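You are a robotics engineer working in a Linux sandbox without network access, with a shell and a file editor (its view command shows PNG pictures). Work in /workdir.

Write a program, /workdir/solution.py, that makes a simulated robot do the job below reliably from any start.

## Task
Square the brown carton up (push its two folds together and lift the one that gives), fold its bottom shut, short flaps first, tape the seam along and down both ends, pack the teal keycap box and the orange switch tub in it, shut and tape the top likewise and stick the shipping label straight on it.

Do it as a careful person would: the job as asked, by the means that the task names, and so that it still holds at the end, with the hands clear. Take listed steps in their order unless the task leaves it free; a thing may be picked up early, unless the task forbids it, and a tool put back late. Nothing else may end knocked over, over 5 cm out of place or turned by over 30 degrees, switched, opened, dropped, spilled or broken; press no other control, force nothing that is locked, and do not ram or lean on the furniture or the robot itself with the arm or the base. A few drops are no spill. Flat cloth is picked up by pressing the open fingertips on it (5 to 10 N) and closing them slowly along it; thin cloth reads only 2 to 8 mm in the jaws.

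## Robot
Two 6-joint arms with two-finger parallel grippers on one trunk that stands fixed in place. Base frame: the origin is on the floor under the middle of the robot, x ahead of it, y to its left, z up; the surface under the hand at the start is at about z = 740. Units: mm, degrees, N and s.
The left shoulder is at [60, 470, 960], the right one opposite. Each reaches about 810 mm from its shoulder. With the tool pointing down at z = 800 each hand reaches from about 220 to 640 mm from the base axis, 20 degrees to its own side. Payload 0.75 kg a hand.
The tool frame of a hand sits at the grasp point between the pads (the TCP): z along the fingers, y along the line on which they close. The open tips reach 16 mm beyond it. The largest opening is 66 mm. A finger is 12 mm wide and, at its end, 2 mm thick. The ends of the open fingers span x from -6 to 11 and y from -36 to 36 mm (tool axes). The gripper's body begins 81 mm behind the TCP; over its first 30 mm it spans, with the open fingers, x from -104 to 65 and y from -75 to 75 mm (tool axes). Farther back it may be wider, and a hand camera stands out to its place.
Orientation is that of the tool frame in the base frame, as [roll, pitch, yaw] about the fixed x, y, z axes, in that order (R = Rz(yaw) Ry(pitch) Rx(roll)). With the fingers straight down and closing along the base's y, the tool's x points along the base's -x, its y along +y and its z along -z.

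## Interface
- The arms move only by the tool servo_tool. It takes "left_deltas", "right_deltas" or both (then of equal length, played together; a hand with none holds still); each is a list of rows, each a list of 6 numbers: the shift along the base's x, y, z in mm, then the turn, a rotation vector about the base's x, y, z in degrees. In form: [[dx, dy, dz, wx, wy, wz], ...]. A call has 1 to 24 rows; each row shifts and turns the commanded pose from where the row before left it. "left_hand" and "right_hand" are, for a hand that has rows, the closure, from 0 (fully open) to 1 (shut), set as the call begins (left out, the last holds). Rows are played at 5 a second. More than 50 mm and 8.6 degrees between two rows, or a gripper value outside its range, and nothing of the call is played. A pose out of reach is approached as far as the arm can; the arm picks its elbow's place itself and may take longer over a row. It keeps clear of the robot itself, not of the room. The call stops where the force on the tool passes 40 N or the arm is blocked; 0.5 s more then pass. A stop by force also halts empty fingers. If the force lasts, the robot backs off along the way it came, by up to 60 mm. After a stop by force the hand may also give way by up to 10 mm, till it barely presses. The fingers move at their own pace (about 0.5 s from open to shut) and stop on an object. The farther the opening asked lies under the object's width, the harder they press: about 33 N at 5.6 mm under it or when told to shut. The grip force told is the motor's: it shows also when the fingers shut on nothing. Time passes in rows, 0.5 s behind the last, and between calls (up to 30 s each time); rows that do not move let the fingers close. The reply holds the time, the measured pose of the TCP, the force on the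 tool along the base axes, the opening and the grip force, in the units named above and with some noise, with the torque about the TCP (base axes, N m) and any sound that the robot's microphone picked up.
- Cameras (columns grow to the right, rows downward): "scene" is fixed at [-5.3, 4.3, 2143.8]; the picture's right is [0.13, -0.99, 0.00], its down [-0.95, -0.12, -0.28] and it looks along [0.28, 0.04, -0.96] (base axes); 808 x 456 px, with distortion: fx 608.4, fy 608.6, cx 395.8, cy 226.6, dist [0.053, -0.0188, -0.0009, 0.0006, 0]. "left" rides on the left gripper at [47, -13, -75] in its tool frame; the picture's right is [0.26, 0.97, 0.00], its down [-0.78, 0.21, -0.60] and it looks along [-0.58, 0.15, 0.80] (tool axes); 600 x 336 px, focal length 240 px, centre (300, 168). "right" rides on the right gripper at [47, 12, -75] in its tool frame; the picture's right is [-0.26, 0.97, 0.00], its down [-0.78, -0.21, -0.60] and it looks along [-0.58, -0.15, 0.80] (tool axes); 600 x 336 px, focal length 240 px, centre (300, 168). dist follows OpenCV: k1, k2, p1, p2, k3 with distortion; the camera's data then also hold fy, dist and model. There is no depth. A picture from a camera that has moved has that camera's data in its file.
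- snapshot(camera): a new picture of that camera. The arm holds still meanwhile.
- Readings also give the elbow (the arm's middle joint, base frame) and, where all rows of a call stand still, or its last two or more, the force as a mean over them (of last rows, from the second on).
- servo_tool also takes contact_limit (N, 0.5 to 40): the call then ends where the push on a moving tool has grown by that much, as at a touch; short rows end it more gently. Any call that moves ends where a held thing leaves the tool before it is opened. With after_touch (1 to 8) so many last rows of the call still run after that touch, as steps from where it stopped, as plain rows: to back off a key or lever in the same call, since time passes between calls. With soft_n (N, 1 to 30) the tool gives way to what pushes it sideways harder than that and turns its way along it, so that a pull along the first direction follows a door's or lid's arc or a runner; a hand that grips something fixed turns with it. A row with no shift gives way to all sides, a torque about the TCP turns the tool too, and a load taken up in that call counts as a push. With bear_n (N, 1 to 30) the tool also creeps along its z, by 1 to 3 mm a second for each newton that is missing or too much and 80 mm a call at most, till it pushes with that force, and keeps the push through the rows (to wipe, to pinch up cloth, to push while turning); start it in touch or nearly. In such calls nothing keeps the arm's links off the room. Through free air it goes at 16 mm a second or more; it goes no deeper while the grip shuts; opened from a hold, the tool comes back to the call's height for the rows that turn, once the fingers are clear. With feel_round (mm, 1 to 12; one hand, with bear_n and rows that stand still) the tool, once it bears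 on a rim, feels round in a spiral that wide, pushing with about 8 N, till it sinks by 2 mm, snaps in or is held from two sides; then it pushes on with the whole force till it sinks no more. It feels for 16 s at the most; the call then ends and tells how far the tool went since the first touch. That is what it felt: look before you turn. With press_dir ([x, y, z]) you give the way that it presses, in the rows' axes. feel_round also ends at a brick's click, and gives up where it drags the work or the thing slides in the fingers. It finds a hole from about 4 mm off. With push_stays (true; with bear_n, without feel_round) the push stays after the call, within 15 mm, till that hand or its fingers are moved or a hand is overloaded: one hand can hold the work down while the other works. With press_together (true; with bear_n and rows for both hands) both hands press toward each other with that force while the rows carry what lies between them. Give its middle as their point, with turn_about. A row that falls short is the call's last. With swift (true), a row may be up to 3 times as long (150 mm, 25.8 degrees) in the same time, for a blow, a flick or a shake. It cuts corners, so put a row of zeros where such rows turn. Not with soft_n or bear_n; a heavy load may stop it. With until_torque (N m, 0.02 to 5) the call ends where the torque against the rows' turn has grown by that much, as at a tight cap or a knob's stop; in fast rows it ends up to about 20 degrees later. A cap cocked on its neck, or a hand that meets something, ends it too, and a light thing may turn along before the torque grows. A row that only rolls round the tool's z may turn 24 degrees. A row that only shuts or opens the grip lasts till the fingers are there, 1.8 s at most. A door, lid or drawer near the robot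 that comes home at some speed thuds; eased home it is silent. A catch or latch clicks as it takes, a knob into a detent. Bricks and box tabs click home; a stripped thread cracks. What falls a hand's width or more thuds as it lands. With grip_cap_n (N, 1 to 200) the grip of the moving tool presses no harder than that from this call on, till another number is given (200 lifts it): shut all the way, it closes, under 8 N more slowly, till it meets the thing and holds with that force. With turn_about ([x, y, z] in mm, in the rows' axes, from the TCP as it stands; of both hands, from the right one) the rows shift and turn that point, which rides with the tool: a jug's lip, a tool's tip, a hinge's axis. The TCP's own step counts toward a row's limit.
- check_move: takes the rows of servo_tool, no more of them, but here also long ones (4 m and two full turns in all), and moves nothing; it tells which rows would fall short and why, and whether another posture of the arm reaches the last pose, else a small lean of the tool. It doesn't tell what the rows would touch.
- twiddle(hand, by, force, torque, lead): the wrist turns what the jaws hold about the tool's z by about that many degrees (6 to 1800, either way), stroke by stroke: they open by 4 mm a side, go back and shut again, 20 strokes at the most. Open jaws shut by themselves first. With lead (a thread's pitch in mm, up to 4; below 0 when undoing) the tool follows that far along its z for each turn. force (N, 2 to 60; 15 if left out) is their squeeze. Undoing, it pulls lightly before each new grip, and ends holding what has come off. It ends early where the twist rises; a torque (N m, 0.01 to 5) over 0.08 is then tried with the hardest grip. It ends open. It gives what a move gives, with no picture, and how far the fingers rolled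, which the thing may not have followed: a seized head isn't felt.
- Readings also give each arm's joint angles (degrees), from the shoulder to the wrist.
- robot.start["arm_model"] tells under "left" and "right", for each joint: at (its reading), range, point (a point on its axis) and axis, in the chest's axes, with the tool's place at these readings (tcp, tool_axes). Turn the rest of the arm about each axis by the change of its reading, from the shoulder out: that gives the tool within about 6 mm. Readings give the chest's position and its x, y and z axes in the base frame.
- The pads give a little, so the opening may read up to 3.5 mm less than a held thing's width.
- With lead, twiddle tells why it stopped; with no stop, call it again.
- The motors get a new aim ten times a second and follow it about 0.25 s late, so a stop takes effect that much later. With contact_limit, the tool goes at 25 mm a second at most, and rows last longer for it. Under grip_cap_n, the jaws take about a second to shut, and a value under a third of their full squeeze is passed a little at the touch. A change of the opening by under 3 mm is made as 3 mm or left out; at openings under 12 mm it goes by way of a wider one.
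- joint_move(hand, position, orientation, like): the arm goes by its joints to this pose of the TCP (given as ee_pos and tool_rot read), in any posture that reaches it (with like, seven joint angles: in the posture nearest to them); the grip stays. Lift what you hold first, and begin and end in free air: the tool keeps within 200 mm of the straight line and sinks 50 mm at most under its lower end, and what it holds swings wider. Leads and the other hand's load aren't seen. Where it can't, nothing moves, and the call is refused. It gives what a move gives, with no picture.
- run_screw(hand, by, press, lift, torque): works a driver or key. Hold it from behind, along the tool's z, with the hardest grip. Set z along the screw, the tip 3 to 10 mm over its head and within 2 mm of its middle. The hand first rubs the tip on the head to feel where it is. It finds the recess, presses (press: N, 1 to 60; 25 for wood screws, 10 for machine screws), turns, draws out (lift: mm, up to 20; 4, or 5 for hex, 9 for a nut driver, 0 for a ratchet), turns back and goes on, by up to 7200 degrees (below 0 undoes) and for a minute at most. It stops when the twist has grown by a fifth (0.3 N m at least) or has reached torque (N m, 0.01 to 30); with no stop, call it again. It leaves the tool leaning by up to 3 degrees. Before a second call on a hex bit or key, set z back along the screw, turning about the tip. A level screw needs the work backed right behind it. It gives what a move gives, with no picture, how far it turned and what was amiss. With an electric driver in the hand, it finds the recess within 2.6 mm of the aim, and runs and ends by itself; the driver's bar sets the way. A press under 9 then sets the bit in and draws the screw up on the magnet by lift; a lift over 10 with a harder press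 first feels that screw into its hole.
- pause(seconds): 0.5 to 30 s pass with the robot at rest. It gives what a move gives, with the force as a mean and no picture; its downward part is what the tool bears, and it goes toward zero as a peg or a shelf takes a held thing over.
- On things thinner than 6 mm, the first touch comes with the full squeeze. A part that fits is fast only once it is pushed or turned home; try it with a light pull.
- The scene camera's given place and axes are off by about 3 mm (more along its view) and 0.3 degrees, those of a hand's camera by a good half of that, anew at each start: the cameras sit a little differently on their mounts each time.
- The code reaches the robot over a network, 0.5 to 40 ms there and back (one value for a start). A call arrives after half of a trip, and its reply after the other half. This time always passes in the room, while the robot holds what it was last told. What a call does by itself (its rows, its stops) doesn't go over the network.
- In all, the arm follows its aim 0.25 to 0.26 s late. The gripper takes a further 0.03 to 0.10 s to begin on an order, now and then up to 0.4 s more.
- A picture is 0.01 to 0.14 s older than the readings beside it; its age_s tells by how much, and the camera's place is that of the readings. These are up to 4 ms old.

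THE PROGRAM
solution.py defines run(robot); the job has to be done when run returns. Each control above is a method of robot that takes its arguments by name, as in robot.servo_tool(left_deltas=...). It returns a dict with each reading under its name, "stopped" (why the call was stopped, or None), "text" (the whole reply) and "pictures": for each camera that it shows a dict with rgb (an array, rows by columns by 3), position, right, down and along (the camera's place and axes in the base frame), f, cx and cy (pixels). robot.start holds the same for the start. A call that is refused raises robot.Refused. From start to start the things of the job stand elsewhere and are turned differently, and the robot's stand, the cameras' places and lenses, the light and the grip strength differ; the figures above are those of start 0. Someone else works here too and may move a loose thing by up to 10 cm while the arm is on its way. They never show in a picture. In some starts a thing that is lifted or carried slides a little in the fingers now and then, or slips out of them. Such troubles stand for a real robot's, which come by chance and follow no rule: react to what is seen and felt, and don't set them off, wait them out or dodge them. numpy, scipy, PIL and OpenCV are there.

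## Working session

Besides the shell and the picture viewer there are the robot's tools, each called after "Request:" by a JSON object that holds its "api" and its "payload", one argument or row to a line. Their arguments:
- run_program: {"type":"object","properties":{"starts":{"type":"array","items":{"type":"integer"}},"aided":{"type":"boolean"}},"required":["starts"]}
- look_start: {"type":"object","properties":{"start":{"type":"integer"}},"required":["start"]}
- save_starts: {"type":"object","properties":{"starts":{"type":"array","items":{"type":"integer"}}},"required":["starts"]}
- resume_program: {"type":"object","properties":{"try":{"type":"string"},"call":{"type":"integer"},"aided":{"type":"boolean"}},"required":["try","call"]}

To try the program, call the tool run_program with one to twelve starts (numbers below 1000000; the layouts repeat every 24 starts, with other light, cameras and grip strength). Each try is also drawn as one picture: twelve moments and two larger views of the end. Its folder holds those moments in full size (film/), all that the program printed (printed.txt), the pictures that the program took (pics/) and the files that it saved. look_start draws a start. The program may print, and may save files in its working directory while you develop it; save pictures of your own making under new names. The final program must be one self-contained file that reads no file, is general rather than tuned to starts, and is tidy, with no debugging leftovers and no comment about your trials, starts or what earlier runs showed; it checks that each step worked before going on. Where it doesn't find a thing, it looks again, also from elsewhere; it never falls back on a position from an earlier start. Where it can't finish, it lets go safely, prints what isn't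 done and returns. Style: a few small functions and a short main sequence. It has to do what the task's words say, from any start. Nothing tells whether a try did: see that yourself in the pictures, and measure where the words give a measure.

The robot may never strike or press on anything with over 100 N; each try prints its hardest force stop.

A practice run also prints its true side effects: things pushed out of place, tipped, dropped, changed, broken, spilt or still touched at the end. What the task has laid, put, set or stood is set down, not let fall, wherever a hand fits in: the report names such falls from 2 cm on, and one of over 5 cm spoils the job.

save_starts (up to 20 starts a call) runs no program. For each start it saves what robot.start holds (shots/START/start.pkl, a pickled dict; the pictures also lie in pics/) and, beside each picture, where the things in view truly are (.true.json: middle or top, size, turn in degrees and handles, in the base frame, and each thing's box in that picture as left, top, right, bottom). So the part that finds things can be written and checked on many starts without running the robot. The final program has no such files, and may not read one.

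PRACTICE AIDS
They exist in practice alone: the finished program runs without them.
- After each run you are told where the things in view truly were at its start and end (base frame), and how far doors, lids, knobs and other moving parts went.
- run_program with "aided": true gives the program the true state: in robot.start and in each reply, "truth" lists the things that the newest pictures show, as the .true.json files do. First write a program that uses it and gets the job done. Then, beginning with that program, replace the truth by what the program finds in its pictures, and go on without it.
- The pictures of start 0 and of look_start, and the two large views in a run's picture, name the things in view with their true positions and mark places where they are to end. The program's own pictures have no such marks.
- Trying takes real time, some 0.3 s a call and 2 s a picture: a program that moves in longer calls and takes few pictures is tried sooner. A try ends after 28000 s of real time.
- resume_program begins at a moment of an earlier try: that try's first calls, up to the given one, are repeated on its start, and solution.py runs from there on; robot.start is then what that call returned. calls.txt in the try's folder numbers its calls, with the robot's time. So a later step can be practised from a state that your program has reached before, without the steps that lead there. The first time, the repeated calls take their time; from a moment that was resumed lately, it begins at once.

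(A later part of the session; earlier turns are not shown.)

View /workdir/v/a.png

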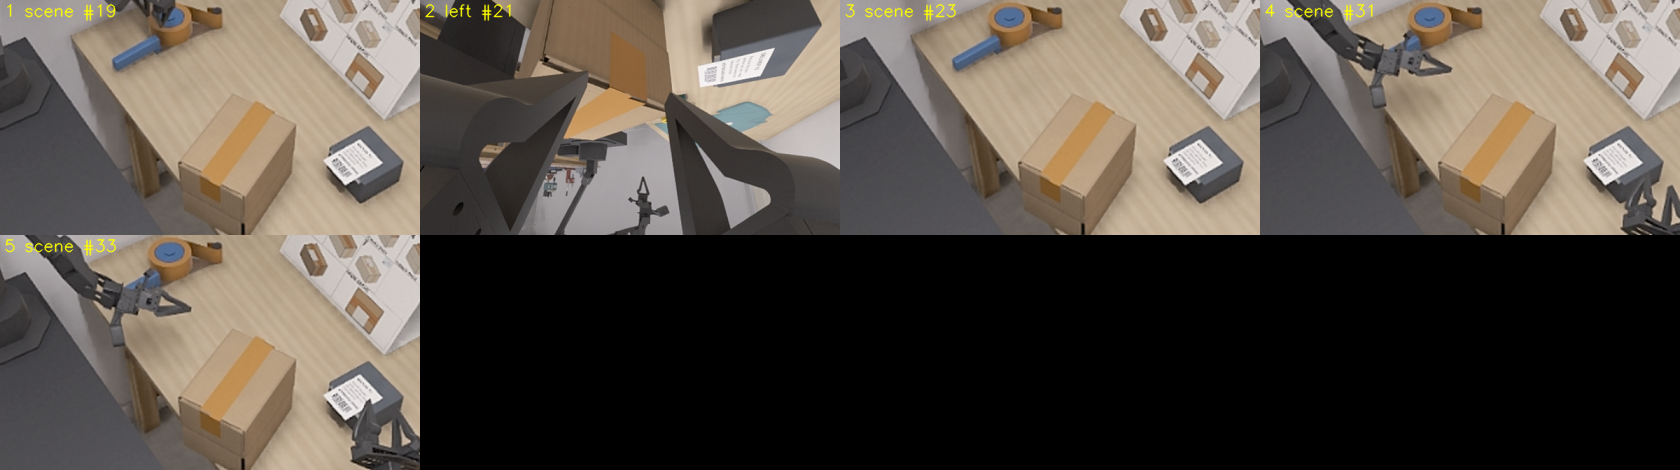

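```bash
cd /workdir && ls && wc -l src/*.py ex/lib*.py && cat src/a_geom.py src/b_arm.py
```

```text
an.py
ba0.pkl
ba0.py
ba1.py
ba13.pkl
ba3.pkl
boxfit.py
cal
ex
fr.py
fr2.py
fr3.py
kin.py
lay.py
lg.sh
lib0.py
m0.npy
m13.npy
m3.npy
mk.sh
mont.py
pics
post.sh
runs
sh.py
shots
solution.py
src
start0
t_blk.py
t_cal.py
t_g.py
t_h.py
t_k.py
t_v.py
v
  135 src/a_geom.py
  164 src/b_arm.py
  178 src/c_cam.py
   82 src/d_plan.py
   82 src/dev.py
   26 ex/lib.py
   55 ex/lib2.py
   20 ex/lib3.py
  120 ex/lib4.py
  862 total
import itertools

import cv2
import numpy as np
from scipy.optimize import least_squares, minimize
from scipy.spatial.transform import Rotation

TABLE = 740.0
UP = np.array([0.0, 0.0, 1.0])
SIDE = {"left": 1, "right": -1}
LIMITS = np.array([[-175, 175], [-104, 70], [2, 178], [-175, 175], [-105, 126], [-175, 175]])


class Failed(Exception):
    """A step did not work."""


# ---------------------------------------------------------------- geometry

def vec(*values):
    return np.array(values, float)


def unit(v):
    v = np.asarray(v, float)
    return v / np.linalg.norm(v)


def sin(degrees):
    return np.sin(np.radians(degrees))


def cos(degrees):
    return np.cos(np.radians(degrees))


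def heading(v):
    return np.degrees(np.arctan2(v[1], v[0]))


def wrap(degrees, period=360):
    return (degrees + period / 2) % period - period / 2


def rot_x(a):
    return np.array([[1, 0, 0], [0, cos(a), -sin(a)], [0, sin(a), cos(a)]])


def rot_y(a):
    return np.array([[cos(a), 0, sin(a)], [0, 1, 0], [-sin(a), 0, cos(a)]])


def rot_z(a):
    return np.array([[cos(a), -sin(a), 0], [sin(a), cos(a), 0], [0, 0, 1]])


def rot(vector):
    return Rotation.from_rotvec(np.array(vector, float), degrees=True).as_matrix()


def rotvec(matrix):
    return Rotation.from_matrix(matrix).as_rotvec(degrees=True)


def pose(position=(0, 0, 0), axes=np.eye(3)):
    T = np.eye(4)
    T[:3, :3], T[:3, 3] = axes, position
    return T


def inverse(T):
    return pose(-T[:3, :3].T @ T[:3, 3], T[:3, :3].T)


def apply(T, points):
    return np.asarray(points, float) @ T[:3, :3].T + T[:3, 3]


def shifted(T, by):
    return pose(T[:3, 3] + by, T[:3, :3])


def aim(along, closing):
    """Tool axes with the fingers along one direction and closing near another."""
    z = unit(along)
    x = unit(np.cross(closing, z))
    return np.stack([x, np.cross(z, x), z], 1)


def difference(a, b):
    """The row that leads from pose a to pose b."""
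    return np.r_[b[:3, 3] - a[:3, 3], rotvec(b[:3, :3] @ a[:3, :3].T)]


def stepped(T, row):
    return pose(T[:3, 3] + row[:3], rot(row[3:]) @ T[:3, :3])


# ---------------------------------------------------------------- the arms' kinematics

UPPER_ARM, FOREARM, HAND = vec(59.55, 0, 300), 300.0, 199.8


def shoulder(side):
    return vec(60, 470 * side, 960)


def chain(side, q):
    """Elbow, wrist and tool pose at the joint angles q."""
    R = rot_z(-side * q[0]) @ rot_y(q[1])
    elbow = shoulder(side) + R @ UPPER_ARM
    R = R @ rot_y(q[2])
    wrist = elbow + FOREARM * R[:, 2]
    R = R @ rot_z(-side * q[3]) @ rot_y(q[4]) @ rot_z(-side * q[5])
    return elbow, wrist, pose(wrist + HAND * R[:, 2], R)


def forward(side, q):
    return chain(side, q)[2]


def joints(side, T, flipped=False):
    """Joint angles for a tool pose, with the wrist bent the usual way or flipped."""
    w = T[:3, 3] - HAND * T[:3, 2] - shoulder(side)
    upper = np.linalg.norm(UPPER_ARM)
    d = min(np.linalg.norm(w), upper + FOREARM - 1e-3)
    lean = heading((w[2], np.hypot(w[0], w[1])))
    at_shoulder = np.degrees(np.arccos((upper ** 2 + d * d - FOREARM ** 2) / (2 * upper * d)))
    at_wrist = np.degrees(np.arccos((FOREARM ** 2 + d * d - upper ** 2) / (2 * FOREARM * d)))
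    q1 = lean - at_shoulder - heading(UPPER_ARM[::-2])
    M = (rot_z(heading(w)) @ rot_y(lean + at_wrist)).T @ T[:3, :3]
    bend = np.degrees(np.arccos(np.clip(M[2, 2], -1, 1)))
    q = vec(-side * heading(w), q1, lean + at_wrist - q1,
            -side * heading(M[:2, 2]), bend, -side * heading((-M[2, 0], M[2, 1])))
    return np.r_[q[:3], wrap(q[3] + 180), -bend, wrap(q[5] + 180)] if flipped else q


# ---------------------------------------------------------------- moving

SAG = vec(.8, .16, .165, .6, .3, 3.2)  # degrees that a joint yields per N m
PLAY = vec(.25, .08, .32, .22, .15, .28)  # degrees that friction holds a joint back
PLAY_BY_LOAD = vec(0, .08, .055, 0, .05, 0)


def room(side, T, flipped=False):
    """How many degrees the joints are from their ends, a stretched elbow and a straight wrist."""
    q = joints(side, T, flipped)
    return min((q - LIMITS[:, 0]).min(), (LIMITS[:, 1] - q).min(), q[2] - 16, abs(q[4]) - 12)


class Arm:
    """One arm: its readings, its calibration and what it was last told."""

    def __init__(self, name, reply):
        self.name, self.side = name, SIDE[name]
        self.offsets, self.mount = np.zeros(6), np.eye(4)
        self.trim, self.lean = np.zeros(6), np.zeros(6)
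        self.load, self.load_at = 0.0, np.zeros(3)  # the weight that it carries, and where in the tool's frame
        self.push, self.push_at = np.zeros(3), np.zeros(3)  # the force that it is to exert, and where
        self.read(reply)
        self.aim = self.q
        self.command = self.command_for(self.q)

    def read(self, reply):
        axes = Rotation.from_euler("xyz", reply[self.name + "_tool_rot"], degrees=True).as_matrix()
        self.reading = pose(reply[self.name + "_ee_pos"], axes)
        self.q = joints(self.side, self.reading, reply[self.name + "_joint angles"][5] < 0)
        self.force = np.array(reply[self.name + "_ft_force"])
        self.opening = reply[self.name + "_grip_width"]

    @property
    def pose(self):
        return forward(self.side, self.q + self.offsets)

    @property
    def target(self):
        return forward(self.side, self.aim + self.offsets)

    def torques(self, q):
        """The torques that the arm's weight, its load and its push put on the joints."""
        def work(angles):
            elbow, wrist, T = chain(self.side, angles)
            lifting = 7.6 * elbow[2] + 8.1 * wrist[2] + 4.4 * T[2, 3] + self.load * apply(T, self.load_at)[2]
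            return (lifting + self.push @ apply(T, self.push_at)) / 1000
        return np.array([work(q - turn) - work(q + turn) for turn in np.eye(6) / 2]) / np.radians(1)

    def command_for(self, q, push=None):
        """The pose to command so that the soft joints come to read q."""
        self.lean = np.clip(self.lean + (q - self.aim) / 0.3, -1, 1)
        self.aim, self.push = q, self.push if push is None else push
        torques = self.torques(q)
        play = PLAY + PLAY_BY_LOAD * np.abs(torques)
        return forward(self.side, q - SAG * torques + play * self.lean + self.trim)

    def leg(self, T, by_joints, flipped):
        """The joint readings on the way to the true pose T, as a function of the share that is done."""
        begin, near = self.target, self.aim + self.offsets
        flipped = flipped if by_joints else near[4] < 0
        if room(self.side, T, flipped) < 0:
            log(joints(self.side, T, flipped))  # DEV
            raise Failed(f"the {self.name} arm does not reach {T[:3, 3].round()}")
        if by_joints:
            end = joints(self.side, T, flipped)
            return lambda share: near + (end - near) * share - self.offsets
        row = difference(begin, T)
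        return lambda share: joints(self.side, stepped(begin, row * share), flipped) - self.offsets


class Rig:
    """Both arms. All poses given to it are true poses."""

    def __init__(self, robot):
        self.robot = robot
        self.left, self.right = Arm("left", robot.start), Arm("right", robot.start)
        self.arms = (self.left, self.right)
        self.scene_mount = np.eye(4)

    def wait(self, seconds):
        reply = self.robot.pause(seconds=seconds)
        for arm in self.arms:
            arm.read(reply)
        note(self, reply, {}, {})  # DEV

    def call(self, rows, grips=None, **options):
        for arm, arm_rows in rows.items():
            options[arm.name + "_deltas"] = np.round(arm_rows, 3).tolist()
        for arm, opening in (grips or {}).items():
            options[arm.name + "_hand"] = float(np.clip(1 - opening / 66, 0, 1))
        reply = self.robot.servo_tool(**options)
        stopped = reply["stopped"] or ("out of reach" if "out of reach" in reply["text"] else None)
        for arm in self.arms:
            arm.read(reply)
        for arm, arm_rows in rows.items():
            for row in arm_rows:
                arm.command = stepped(arm.command, row)
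        note(self, reply, rows, options)  # DEV
        for arm in rows if stopped else ():
            arm.command, arm.aim, arm.push = arm.reading, arm.q, np.zeros(3)
        return stopped

    def play(self, commands, grips=None, batch=24, **options):
        """Send lists of commanded poses, one pose a row. Returns why it stopped, if it did."""
        for first in range(0, len(next(iter(commands.values()))), batch):
            rows = {}
            for arm, poses in commands.items():
                part = [arm.command] + poses[first:first + batch]
                rows[arm] = [capped(difference(a, b)) for a, b in zip(part, part[1:])]
            stopped = self.call(rows, grips, **options)
            if stopped:
                return stopped
        return None

    def follow(self, paths, step=25.0, turn=5.0, grips=None, by_joints=False, flipped=(), **options):
        """Lead the arms through their lists of poses, in straight lines or by their joints.

        A pose may come paired with the force that the tool is to exert there."""
        commands = {arm: [] for arm in paths}
        for goals in zip(*paths.values()):
            goals = {arm: goal if isinstance(goal, tuple) else (goal, np.zeros(3)) for arm, goal in zip(paths, goals)}
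            legs = {arm: arm.leg(T, by_joints, arm in flipped) for arm, (T, _) in goals.items()}
            count = max(max(rows_needed(arm.side, legs[arm], step, turn), int(np.linalg.norm(push - arm.push) / 3))
                        for arm, (_, push) in goals.items())
            for arm, (_, push) in goals.items():
                pushes = np.linspace(arm.push, push, count + 1)
                commands[arm] += [arm.command_for(legs[arm](i / count), pushes[i]) for i in range(1, count + 1)]
        return self.play(commands, grips, **options)

    def move(self, targets, **options):
        return self.follow({arm: [T] for arm, T in targets.items()}, **options)

    def settle(self, *arms, within=1.2, tries=3):
        """In free air, trim the commands until the tools are at their targets."""
        for _ in range(tries):
            commands = {}
            for arm in arms:
                if np.linalg.norm(difference(arm.pose, arm.target) * [1, 1, 1, 1.5, 1.5, 1.5]) > within:
                    error = arm.aim - arm.q
                    arm.lean = np.where(np.abs(error) > 0.08, np.sign(error), arm.lean)
                    arm.trim = np.clip(arm.trim + np.where(np.abs(error) > 0.08, error, 0), -1.2, 1.2)
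                    commands[arm] = [arm.command_for(arm.aim)]
            if not commands:
                return
            self.play(commands)

    def grip(self, openings, **options):
        """Set the fingers' openings (mm)."""
        self.call({arm: [np.zeros(6)] for arm in openings}, openings, **options)


def capped(row):
    return row / max(1, np.linalg.norm(row[:3]) / 49.5, np.linalg.norm(row[3:]) / 8.5)


def rows_needed(side, leg, step, turn):
    poses = [forward(side, leg(i / 6)) for i in range(7)]
    parts = np.array([difference(a, b) for a, b in zip(poses, poses[1:])])
    longest = max(np.linalg.norm(parts[:, :3], axis=1).max() / step,
                  np.linalg.norm(parts[:, 3:], axis=1).max() / turn)
    return max(1, int(np.ceil(6 * longest - 1e-6)))
```

```bash
cd /workdir && cat src/c_cam.py src/d_plan.py src/dev.py
```

```text
# ---------------------------------------------------------------- pictures

class View:
    """A picture and the pose of the camera that took it."""

    def __init__(self, data, arm=None, q=None):
        u, _, vt = np.linalg.svd(np.stack([data["right"], data["down"], data["along"]], 1))
        self.given = self.pose = pose(data["position"], u @ vt)
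        self.rgb = np.ascontiguousarray(data["rgb"])
        self.focal = vec(data["f"], data.get("fy", data["f"]))
        self.centre = vec(data["cx"], data["cy"])
        self.dist = np.array(data.get("dist", np.zeros(5)), float)
        self.arm, self.q = arm, q

    def place(self, offsets, mount):
        """The camera's pose under a calibration of its arm (if it has one) and its mount."""
        if self.arm is None:
            return self.given @ mount
        on_tool = inverse(forward(self.arm.side, self.q)) @ self.given
        return forward(self.arm.side, self.q + offsets) @ on_tool @ mount

    def project(self, points):
        c = apply(inverse(self.pose), points)
        depth = np.maximum(c[..., 2], 1e-3)
        x, y = c[..., 0] / depth, c[..., 1] / depth
        k1, k2, p1, p2, k3 = self.dist
        r = np.minimum(x * x + y * y, 2)
        gain = 1 + r * (k1 + r * (k2 + r * k3))
        bent = [x * gain + 2 * p1 * x * y + p2 * (r + 2 * x * x), y * gain + p1 * (r + 2 * y * y) + 2 * p2 * x * y]
        return np.stack(bent, -1) * self.focal + self.centre

    def rays(self, pixels):
        """Unit rays through pixels, in the camera's axes."""
        flat = ((np.reshape(pixels, (-1, 2)) - self.centre) / self.focal).reshape(-1, 1, 2)
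        flat = cv2.undistortPoints(flat, np.eye(3), self.dist).reshape(-1, 2)
        rays = np.c_[flat, np.ones(len(flat))]
        return rays / np.linalg.norm(rays, axis=1, keepdims=True)

    def sample(self, image, points):
        """The image's values where a grid of points shows; zero outside the picture."""
        pixels = np.clip(self.project(points), -1e4, 1e4).astype(np.float32)
        return cv2.remap(image, pixels[..., 0], pixels[..., 1], cv2.INTER_LINEAR)


def grid(low, high, height, cell):
    """Points of a level rectangle, x along the columns and y along the rows."""
    x, y = np.meshgrid(np.arange(low[0], high[0], cell), np.arange(low[1], high[1], cell))
    return np.stack([x, y, np.full_like(x, height, dtype=float)], -1)


# ---------------------------------------------------------------- calibration

PRINTED_LEVELS = TABLE + vec(32, 62, 75)  # the printed tops of the keycap box, the tub and the label
ARM_SPREAD = vec(1, .5, .7, 3, 2, 3, 1.3, 1.3, 1.0, .17, .17, .17)
SCENE_SPREAD = vec(2.5, 2.5, 4, .25, .25, .25)


def features(view):
    """Rays, rough places and descriptors of the marks that a view shows on the table."""
    low, height = vec(200, -450), TABLE + 40
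    points = grid(low, (850, 650), height, 1.0)
    gray = cv2.cvtColor(view.rgb, cv2.COLOR_RGB2GRAY)
    seen = cv2.erode(view.sample(np.ones_like(gray), points), np.ones((9, 9), np.uint8))
    sift = cv2.SIFT_create(contrastThreshold=0.015, enable_precise_upscale=True)
    top = view.sample(gray, points)
    marks = list({mark.pt: mark for mark in sift.detect(top, seen)}.values())
    for mark in marks:
        mark.angle = 0
    marks, descriptors = sift.compute(top, marks)
    if len(marks) < 2:
        return None
    places = np.c_[np.array([mark.pt for mark in marks]) + low, np.full(len(marks), height)]
    return view.rays(view.project(places)), places, descriptors


def matches(views):
    """For each mark that two views share: the views' numbers and their rays to it."""
    found, pairs = [features(view) for view in views], []
    for i, j in itertools.combinations(range(len(views)), 2):
        if found[i] is None or found[j] is None:
            continue
        (rays_i, at_i, text_i), (rays_j, at_j, text_j) = found[i], found[j]
        for best, second in cv2.BFMatcher().knnMatch(text_i, text_j, k=2):
            a, b = best.queryIdx, best.trainIdx
            if best.distance < min(0.7 * second.distance, 220) and np.linalg.norm(at_i[a] - at_j[b]) < 120:
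                pairs.append((i, j, rays_i[a], rays_j[b]))
    if len(pairs) < 150:
        raise Failed("the cameras show too little to calibrate the arms")
    return [np.array(column) for column in zip(*pairs)]


def meeting(poses, i, j, rays_i, rays_j):
    """How far pairs of rays miss (pixels), at what height they meet, and pixels per mm of that height."""
    a = np.einsum("nij,nj->ni", poses[i, :3, :3], rays_i)
    b = np.einsum("nij,nj->ni", poses[j, :3, :3], rays_j)
    base = poses[j, :3, 3] - poses[i, :3, 3]
    across_a, across_b = np.cross(base, a), np.cross(base, b)
    miss = 240 * (across_a * b).sum(1) / np.sqrt((across_a ** 2 + across_b ** 2).sum(1) + 1e-9)
    c = (a * b).sum(1)
    far = ((base * a).sum(1) - c * (base * b).sum(1)) / (1 - c * c + 1e-6)
    return miss, poses[i, 2, 3] + far * a[:, 2], 120 * np.sqrt(np.maximum(1 - c * c, 0)) / np.maximum(far, 100)


def soft(errors, scale):
    """Residuals that count outliers little."""
    return np.sign(errors) * np.sqrt(np.log1p((errors / scale) ** 2))


def adjust(views):
    """Joint offsets and camera mounts under which the views agree; also the share of marks that do."""
    pairs = matches(views)
    spread = np.r_[ARM_SPREAD, ARM_SPREAD, SCENE_SPREAD]

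    def split(x):
        parts = {"left": x[:12], "right": x[12:24], "scene": np.r_[np.zeros(6), x[24:]]}
        return {name: (part[:6], pose(part[6:9], rot(part[9:]))) for name, part in parts.items()}

    def meet(x):
        found = split(x)
        return meeting(np.array([v.place(*found[v.arm.name if v.arm else "scene"]) for v in views]), *pairs)

    def errors(x, scale, levels, printed):
        miss, height, gain = meet(x)
        return np.r_[soft(miss, scale), soft(((height - levels) * gain)[printed], scale), x / spread * 3]

    x = np.zeros(len(spread))
    for scale, band in ((20, 0), (5, 0), (1.5, 0), (1, 6), (0.5, 3)):
        miss, height, _ = meet(x)
        levels = PRINTED_LEVELS[np.abs(height[:, None] - PRINTED_LEVELS).argmin(1)]
        printed = (np.abs(height - levels) < band) & (np.abs(miss) < 1.5)
        x = least_squares(errors, x, args=(scale, levels, printed), x_scale=spread, max_nfev=15).x
    return split(x), np.mean(np.abs(meet(x)[0]) < 1.5)


CALIBRATION_POSTURES = {
    "left": [(13, -18, 130, 55, 62, -121), (-3, 10, 121, 64, 57, -99), (33, 46, 42, 0, 106, -60),
             (50, 45, 50, 6, 57, -43), (36, 6, 121, 54, 29, -42), (10, 11, 100, 48, 77, -34),
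             (70, 13, 91, -29, 58, 25), (65, 46, 42, -10, 84, 46), (44, 50, 45, 44, 69, 69)],
    "right": [(7, -22, 146, 60, 45, -129), (20, 38, 68, 36, 87, -111), (66, 5, 97, -23, 67, -53),
              (41, 37, 58, -11, 86, -52), (6, 1, 116, 43, 70, -16), (59, 10, 109, -22, 31, 52),
              (40, 36, 47, 23, 92, 36), (10, 8, 99, 53, 66, 37), (39, 17, 106, 69, 28, 54)]}
PARKED = {"left": vec(5, -25, 118, 0, 80, 0), "right": vec(-25, -25, 125, 0, 75, 0)}


def look(rig, arm=None):
    """A new view from an arm's camera, or from the scene camera."""
    name = arm.name if arm else "scene"
    view = View(rig.robot.snapshot(camera=name)["pictures"][name], arm, arm.q if arm else None)
    view.pose = view.place(arm.offsets, arm.mount) if arm else view.place(None, rig.scene_mount)
    keep(rig, view)  # DEV
    return view


def park(rig, *arms):
    rig.move({arm: forward(arm.side, PARKED[arm.name]) for arm in arms or rig.arms}, by_joints=True, step=40, turn=7)


def calibrate(rig):
    """Find out how far the joints read wrong, from pictures of the table. Returns the pictures."""
    park(rig)
    views = [look(rig)]
    for arm in rig.arms:
        for q in CALIBRATION_POSTURES[arm.name]:
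            rig.move({arm: forward(arm.side, q)}, by_joints=True, step=40, turn=7)
            rig.wait(0.5)
            views.append(look(rig, arm))
        park(rig, arm)
    found, agreeing = adjust(views)
    if agreeing < 0.4:
        raise Failed("the arms could not be calibrated")
    rig.scene_mount = found["scene"][1]
    for arm in rig.arms:
        arm.offsets, arm.mount = found[arm.name]
    for view in views:
        view.pose = view.place(*found[view.arm.name if view.arm else "scene"])
    return views


# ---------------------------------------------------------------- choosing how to hold the hand

TIP = vec(2.5, 0, 16)


def hand_spheres(arm, opening):
    """Spheres (x, y, z, radius) that cover the hand, but for its fingertips."""
    finger = [(7, 4, -6, 6), (11, 9, -24, 10), (16, 13, -44, 13), (10, 13, -62, 14)]
    spheres = [(i * x, j * (y + opening / 2), z, r) for x, y, z, r in finger for i in (1, -1) for j in (1, -1)]
    spheres += [(x, y, -84, 15) for x in (-9, 9) for y in (-62, -31, 0, 31, 62)]
    spheres += [(30, -13 * arm.side, -85, 10), (51, -13 * arm.side, -82, 14), (-50, 0, -124, 14), (-80, 0, -122, 24),
                (-102, 0, -112, 24), (-12, 0, -120, 36), (0, 0, -160, 42), (0, 0, -200, 42)]
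    return np.array(spheres, float)


def block(T, low, high):
    """An obstacle: the box between two corners in the frame T."""
    return T @ pose((vec(*low) + high) / 2), np.abs(vec(*high) - low) / 2


FURNITURE = [block(np.eye(4), (190, -900, 0), (1200, 900, TABLE)), block(np.eye(4), (-300, -900, 0), (175, 900, 835))]


def distances(points, blocks):
    least = np.full(points.shape[:-1], np.inf)
    for T, half in blocks:
        out = np.abs(apply(inverse(T), points)) - half
        least = np.minimum(least, np.linalg.norm(np.maximum(out, 0), axis=-1) + np.minimum(out.max(-1), 0))
    return least


def clearances(arm, opening, poses, blocks):
    """For each tool pose, the gap between the hand and the blocks; near the fingertips a small gap counts more."""
    spheres = hand_spheres(arm, opening)
    centres = np.einsum("nij,sj->nsi", poses[:, :3, :3], spheres[:, :3]) + poses[:, None, :3, 3]
    return ((distances(centres, blocks) - spheres[:, 3]) / np.clip((16 - spheres[:, 2]) / 90, 0, 1)).min(1)


def forearm_gap(arm, q, blocks):
    elbow, wrist, _ = chain(arm.side, q)
    return distances(np.linspace(wrist, elbow, 6), blocks).min() - 35


def tip_at(point, axes, tip=TIP):
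    return pose(point - axes @ tip, axes)


def leaning(tilts=range(10, 71, 10)):
    """Tool axes that lean every way and are rolled every way."""
    return [rot_z(way) @ rot_y(180 - tilt) @ rot_z(spin)
            for tilt in tilts for way in range(0, 360, 15) for spin in range(0, 360, 30)]


def best_poses(arm, choices, obstacles, opening=0):
    """Of several lists of tool poses, the one that keeps clearest of the joints' ends and of each pose's obstacles."""
    choices = np.array(choices)
    gaps = np.min([clearances(arm, opening, choices[:, i], blocks + FURNITURE) for i, blocks in enumerate(obstacles)], 0)
    best, best_score = None, -np.inf
    for n in np.argsort(-gaps):
        if min(gaps[n], 20) <= best_score:
            break
        q = np.array([joints(arm.side, T) for T in choices[n]])
        score = min(gaps[n], 20, *(room(arm.side, T) for T in choices[n]), *(forearm_gap(arm, a, b) for a, b in zip(q, obstacles))) - np.abs(q[:, 3:] - vec(0, 60, 0)).max(0).sum() / 60
        if score > best_score and np.abs(np.diff(q, axis=0)).max(initial=0) < 120:
            best, best_score = n, score
    log('plan', arm.name, round(best_score), 'gap', round(gaps[best]), joints(arm.side, choices[best, 0]).round(), choices[best, 0, :3, 2].round(2).tolist())  # DEV
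    return list(choices[best])


def best_axes(arm, points, obstacles, opening=0, tilts=range(10, 71, 10)):
    """The best tool axes for leading the fingertips through some points."""
    return best_poses(arm, [[tip_at(p, axes) for p in points] for axes in leaning(tilts)], obstacles, opening)[0][:3, :3]


def hand_blocks(T, opening=0):
    """A hand as an obstacle."""
    wide = opening / 2 + 22
    return [block(T, (-20, -wide, -73), (20, wide, 0)), block(T, (-22, -77, -97), (22, 77, -71)),
            block(T, (0, -28, -97), (65, 28, -68)), block(T, (-124, -26, -145), (0, 26, -92)),
            block(T, (-42, -42, -230), (42, 42, -97))]

import pickle, os
np.set_printoptions(suppress=True, linewidth=200, precision=1)
TRACE = []
def log(*a):
    with open('log.txt', 'a') as f: print(*a, file=f)
def carton_state(rep):
    T = {t['name']: t for t in rep.get('truth', [])}
    s = ''
    if 'brown carton' in T:
        t = T['brown carton']; s += 'C%s y%d t%d ' % (np.array(t['centre'], int), t['yaw'], t['tilt'])
    elif 'brown carton inside' in T: t = T['brown carton inside']; s += 'I%s y%d ' % (np.array(t['top'], int), t['yaw'])
    for n, t in T.items():
        if 'now' in t: s += ''.join(w[0] for w in n.split()[2:]) + '=%d ' % t['now']
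    return s
NCALL = [0]
def note(rig, r, rows, options):
    s = '#%d t%.0f n%d ' % (NCALL[0], r['t'], len(next(iter(rows.values()), [])))
    for a in rows:
        s += '%s p%s e%s F%s w%.1f | ' % (a.name[0], a.pose[:3, 3].round(), difference(a.target, a.pose).round()+0, a.force.round()+0, a.opening)
    extra = [l for l in r['text'].split('\n') if not l.startswith(('left', 'right', 'chest', 't:', 'truth', 'stops so far', 'stopped in row'))]
    if len(next(iter(rows.values()), [])) < 24 or r['stopped'] or extra: log(s, ('STOP ' + r['stopped'][:90]) if r['stopped'] else '', extra or '', carton_state(r))
    TRACE.append(dict(t=r['t'], rows={a.name: np.array(v) for a, v in rows.items()}, opt={k: v for k, v in options.items() if 'deltas' not in k},
        cmd={a.name: a.command for a in rig.arms}, read={a.name: a.reading for a in rig.arms}, pose={a.name: a.pose for a in rig.arms}, rep={k: v for k, v in r.items() if k != 'pictures'}))
PICS = []
def keep(rig, view):
    PICS.append(dict(cam=view.arm.name if view.arm else 'scene', rgb=view.rgb, pose=view.pose, focal=view.focal, centre=view.centre, dist=view.dist,
        tools={a.name: a.pose for a in rig.arms}, opening={a.name: a.opening for a in rig.arms}, truth=rig.robot.truth, call=NCALL[0], view=view))
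    log('#%d snap' % NCALL[0], len(PICS) - 1, PICS[-1]['cam'], carton_state({'truth': rig.robot.truth or []}))
class Counting:
    def __init__(s, robot): s._r = robot; s.start = robot.start; s.Refused = robot.Refused; s.truth = robot.start.get('truth'); s.known = {t['name']: t for t in s.truth or []}
    def __getattr__(s, name):
        f = getattr(s._r, name)
        def g(**kw):
            NCALL[0] += 1; r = f(**kw); s.truth = r.get('truth', s.truth); s.t = r.get('t', 0)
            s.known.update({t['name']: t for t in r.get('truth', [])})
            return r
        return g
def dump():
    for p in PICS: p['pose'] = p.pop('view').pose
    pickle.dump(dict(trace=TRACE, pics=PICS), open('dump.pkl', 'wb'))
def truth(rep): return {t['name']: t for t in rep['truth']}
START = int(os.getcwd().split('start')[-1]) if 'start' in os.getcwd() else -1
STATES = {}
def mark(rig, name, **extra):
    rig.wait(0.5); log('MARK', name, 'call', NCALL[0] + BASE[0])
    pickle.dump(dict(call=NCALL[0] + BASE[0], arms=[dict(a.__dict__) for a in rig.arms], scene=rig.scene_mount, known=rig.robot.known, extra=extra),
        open('/workdir/states/%d_%.2f.pkl' % (START, rig.robot.t), 'wb') if 0 else open('state_%d_%.2f.pkl' % (START, rig.robot.t), 'wb'))
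BASE = [0]; X = {}
def devrig(robot):
    rig = Rig(robot)
    if robot.start['t'] > 0:
        import glob
        d = pickle.load(open(sorted(glob.glob('/workdir/runs/*/state_%d_%.2f.pkl' % (START, robot.start['t'])))[-1], 'rb'))
        for a, v in zip(rig.arms, d['arms']): a.__dict__.update(v)
        rig.scene_mount = d['scene']; robot.known = d['known']; BASE[0] = d['call']; X.update(d['extra'])
        return rig
    pass; f = '/workdir/cal/%d.pkl' % START
    if not os.path.exists(f):
        calibrate(rig); pickle.dump(([(a.offsets, a.mount) for a in rig.arms], rig.scene_mount), open('cal.pkl', 'wb'))
    else:
        c, rig.scene_mount = pickle.load(open(f, 'rb'))
        for a, v in zip(rig.arms, c): a.offsets, a.mount = v
    log('cal', [(a.offsets.round(2).tolist(), a.mount[:3, 3]) for a in rig.arms])
    return rig
def camlook(arm, eye, at, right):
    sg = arm.side
    C = np.stack([unit([sg*.26,.97,0]), unit([-.78,sg*.21,-.6]), unit([-.58,sg*.15,.8])], 1)
    z = unit(np.array(at, float) - eye); x = unit(np.array(right) - z * (z @ right))
    u, _, vt = np.linalg.svd(np.stack([x, np.cross(z, x), z], 1) @ C.T); R = u @ vt
    return pose(np.array(eye, float) - R @ [47, -13 * sg, -75], R)
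def tipat(p,R,tip=(2.5,0,16)): return pose(np.array(p,float)-R@tip,R)
def chk(arm,*Ts):
    for T in Ts:
        q=joints(arm.side,T)
        if (q<LIMITS[:,0]+6).any() or (q>LIMITS[:,1]-5).any() or q[2]<20: log('REACH',arm.name,q,T[:3,3])
def cframe(robot):
    t=robot.known['brown carton inside']; u=rot_z(t['yaw'])[:,0]; v=np.cross(UP,u); return vec(*t['top'][:2],TABLE)+40*v,u,v
def run(robot):
    try: main(Counting(robot))
    except Failed as e: log('FAILED', e)
    finally: dump()
```

```bash
cd /workdir && cat ex/lib.py ex/lib2.py ex/lib3.py
```

```text
def best(arm, Ts):
    return max(Ts, key=lambda T: min(room(arm.side, T), 25) - 0.01 * abs(joints(arm.side, T)[5]))
def grasps(arm, p, closing, tilts=(0, 10, 20, 30, 40)):
    for t in tilts:
        c = [pose(p, rot(unit(closing) * t * s) @ aim(-UP, np.array(closing) * f)) for s in (1, -1) for f in (1, -1)]
        c = [T for T in c if room(arm.side, T) > 10 and room(arm.side, shifted(T, 100 * UP)) > 5]
        if c: return min(c, key=lambda T: abs(joints(arm.side, T)[5]))
def carry(rig, arm, G, H):
    rig.move({arm: shifted(G, 110 * UP)}, by_joints=True, grips={arm: 66}); rig.move({arm: shifted(G, 50 * UP)}); rig.settle(arm)
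    rig.move({arm: G}, step=15); rig.grip({arm: 0}); rig.move({arm: shifted(G, 100 * UP)})
    rig.move({arm: shifted(H, 100 * UP)}, by_joints=True); rig.move({arm: shifted(H, 0 * UP)}, step=15); rig.grip({arm: 66}); rig.move({arm: shifted(H, 110 * UP)})
def aside(rig, robot):
    R = rig.right
    t = robot.known['teal keycap box']; G = grasps(R, vec(*t['centre'][:2], 762), rot_z(t['yaw'])[:, 1])
    carry(rig, R, G, pose((450, -340, 762), rot_z(wrap(-t['yaw'], 180)) @ G[:3, :3]))
    t = robot.known['orange switch tub']; p = vec(*t['centre'][:2], 785); G = grasps(R, p, np.cross(UP, unit((p - shoulder(-1)) * [1, 1, 0])))
    carry(rig, R, G, pose((500, -420, 785), G[:3, :3]))
def drag(rig,robot,goal,yaw):
    L,R=rig.arms
    c,u,v=cframe(robot); F=pose(c,rot_z(heading(u))); G=pose(goal,rot_z(yaw))
    H=tipat([75,0,12],aim(-UP,[-1,0,0]))
    rig.move({L:shifted(F@H,60*UP)},by_joints=True); rig.move({L:shifted(F@H,8*UP)}); rig.settle(L)
    rig.move({L:shifted(F@H,-6*UP)},step=6)
    rig.move({L:shifted(G@H,-6*UP)},step=15,turn=4); rig.move({L:shifted(G@H,80*UP)})
def need(robot,name,lo,hi=999):
    if not lo<=robot.known['brown carton '+name]['now']<=hi: raise Failed(name)
def frame_of(robot):
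    c,u,v=cframe(robot); return pose(c,rot_z(heading(u)))
def wall_frame(robot):
    t=robot.known['brown carton']; return pose((*t['centre'][:2],TABLE),rot_z(t['yaw']))
def hand(F, point, along, closing, tip=(2.5,0,16)):
    axes=aim(along,closing)
    return F@pose(np.array(point,float)-axes@tip,axes)
def force(F,*f): return F[:3,:3]@vec(*f)
TIP=vec(2.5,0,16); PAD=vec(2.5,-33,16)
def stop_pose(F,gap,z,tilt=25): return hand(F,(-107-gap,0,z),(sin(tilt),0,-cos(tilt)),(-1,0,0))
def lift_pose(F,rad,th,z):
    late=max(0,th-30)/60; tilt=20-13*late
    return hand(F,(105+rad*cos(th),0,rad*sin(th)+z*(1-late)),(-sin(tilt),.55*late,-cos(tilt)),(-1,0,0),PAD)
def tips(rig): return np.array([apply(rig.left.pose,TIP),apply(rig.right.pose,PAD)])
def square_up(rig,F,want=vec(3.0,8),push=21,finish=True):
    L,R=rig.arms
    both=lambda gap,z,f=0,down=0,th=0,rad=149,tilt=25:{L:(stop_pose(F,gap,z[0],tilt),force(F,f,0,-down)),R:(lift_pose(F,rad+gap,th,z[1]),force(F,-f,0,-down))}
    rig.move(both(16,(90,90)),by_joints=True,grips={L:0,R:66}); rig.move(both(16,(10,10)))
    rig.move(both(16,(-3,-3),0,2),step=5); floor=tips(rig)[:,2]; z=floor-TABLE+want; log('floor',floor)
    for attempt in range(5):
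        rig.move(both(12,z+10)); rig.move(both(6,z),step=5); rig.move(both(0,z,3),step=4)
        rig.move(both(0,z,push)); miss=floor+want-tips(rig)[:,2]; span=np.linalg.norm(np.diff(tips(rig),axis=0)); log('miss',miss,'span',round(span,1))
        if np.abs(miss).max()<1.8:
            rig.move(both(0,z,push,th=9),step=5,batch=1)
            for th,f in ((16,push*.8),(28,push*.5)): rig.move(both(0,z,f,th=th,rad=147,tilt=25+th/4),step=10,batch=1)
            gain=span-np.linalg.norm(np.diff(tips(rig),axis=0)); log('gain',round(gain,1),rig.robot.known['brown carton left wall']['now'])
            if 5<gain<25: break
            rig.move(both(0,z,5),step=10)
        else: z=z+miss
        rig.move(both(0,z)); rig.move(both(12,z+2),step=6)
    else: raise Failed('square')
    way=[both(0,z,f,th=th,rad=rad,tilt=25+th/4) for th,rad,f in [(45,145,5),(60,145,3),(75,145,2),(90,146,2)]]
    rig.follow({a:[w[a] for w in way] for a in rig.arms},step=8)
    rig.move({R:(lift_pose(F,140,90,0),force(F,-2,0,-12))})
    rig.move({L:stop_pose(F,35,70,48)})
def lock(rig,F):
    L,R=rig.arms
    def arc(ph,rad=52,z=45):
        a=5+ph/4.5
        return hand(F,(-105+rad*sin(ph)-7*cos(ph),-45-rad*cos(ph)-7*sin(ph),z),(cos(a)*sin(60),sin(a)*sin(60),-cos(60)),(-1,0,0))
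    rig.move({L:shifted(arc(0),force(F,-30,0,40))},by_joints=True); rig.move({L:shifted(arc(0),force(F,-12,0,0))})
    rig.follow({L:[(arc(p),3*force(F,cos(p),sin(p),0)*min(1,p/30)) for p in range(0,91,15)]},step=10,batch=6)
    look(rig)
    rig.follow({L:[arc(60),arc(30),arc(10),shifted(arc(0),force(F,-30,0,40))]},step=15)
    rig.move({R:shifted(R.pose,force(F,10,0,20))},step=8); rig.move({R:shifted(R.pose,force(F,40,0,50))})
def steer(rig,F,G):
    L,R=rig.arms
    def tip(F,arm,z):
        p=apply(F,(-30 if arm is L else 180,0,z)); r=unit((p-shoulder(arm.side))*[1,1,0])
        return hand(np.eye(4),p,r*sin(15)-UP*cos(15),np.cross(UP,r))
    rig.move({a:tip(F,a,70) for a in rig.arms},by_joints=True,grips={L:0,R:0})
    rig.move({a:tip(F,a,16) for a in rig.arms}); rig.move({a:(tip(F,a,8),-5*UP) for a in rig.arms},step=5)
    row=difference(F,G)
    rig.follow({a:[(tip(stepped(F,row*k/4),a,8),-5*UP+2*unit(tip(G,a,8)[:3,3]-tip(F,a,8)[:3,3])) for k in range(1,5)] for a in rig.arms},step=10)
    rig.move({a:tip(G,a,70) for a in rig.arms})
ROLLER=vec(142,-51,30)
def gun_frame(robot):
    t=robot.known['blue tape gun']; return pose((*t['centre'][:2],TABLE),rot_z(t['yaw']))
def gun_at(centre,d,a):
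    x=-cos(a)*UP-sin(a)*d; z=np.cross(UP,d); R=np.stack([x,np.cross(z,x),z],1)
    return pose(np.array(centre,float)-R@ROLLER,R)
def gun_grip(flip,x=-35,z=26,tilt=0): return pose((x,-17,z),rot_y(tilt)@aim(-UP,(0,flip,0)))
def peekpose(arm,eye,at):
    z=unit(np.array(at,float)-eye); x=unit(np.cross(z,UP))
    return max((camlook(arm,np.array(eye,float),at,rot(z*r)@x) for r in range(0,360,15)),key=lambda T:min(room(arm.side,T),25)+.02*T[2,3]-3*T[2,0])
def gunstate(rig):
    t=rig.robot.known['blue tape gun']; log('GUN',*[t[k] for k in ('centre','yaw','tilt','handles')], {n:v for n,v in rig.robot.known.items() if 'tape' in n and 'gun' not in n})
def gun_true(robot):
    t=robot.known['blue tape gun']; return np.array(t['centre']),np.array(t['handles'][0])
def grip_true(rig,H):
    """slip about the closing axis from the truth"""
    c,h=gun_true(rig.robot); T=rig.left.pose
    f=lambda p:(apply(T@inverse(pose((0,0,0),rot_y(p[0])))@inverse(shifted(H,(p[1],0,p[2]))),[(0,0,29),(-93,-17,29)])-[c,h]).ravel()
    r=least_squares(lambda p:np.r_[f(p),p[1]*.3,p[2]*.3],[0,0,0]); log('slip',r.x,r.fun); p=r.x
    return shifted(H,(p[1],0,p[2]))@pose((0,0,0),rot_y(p[0]))
```

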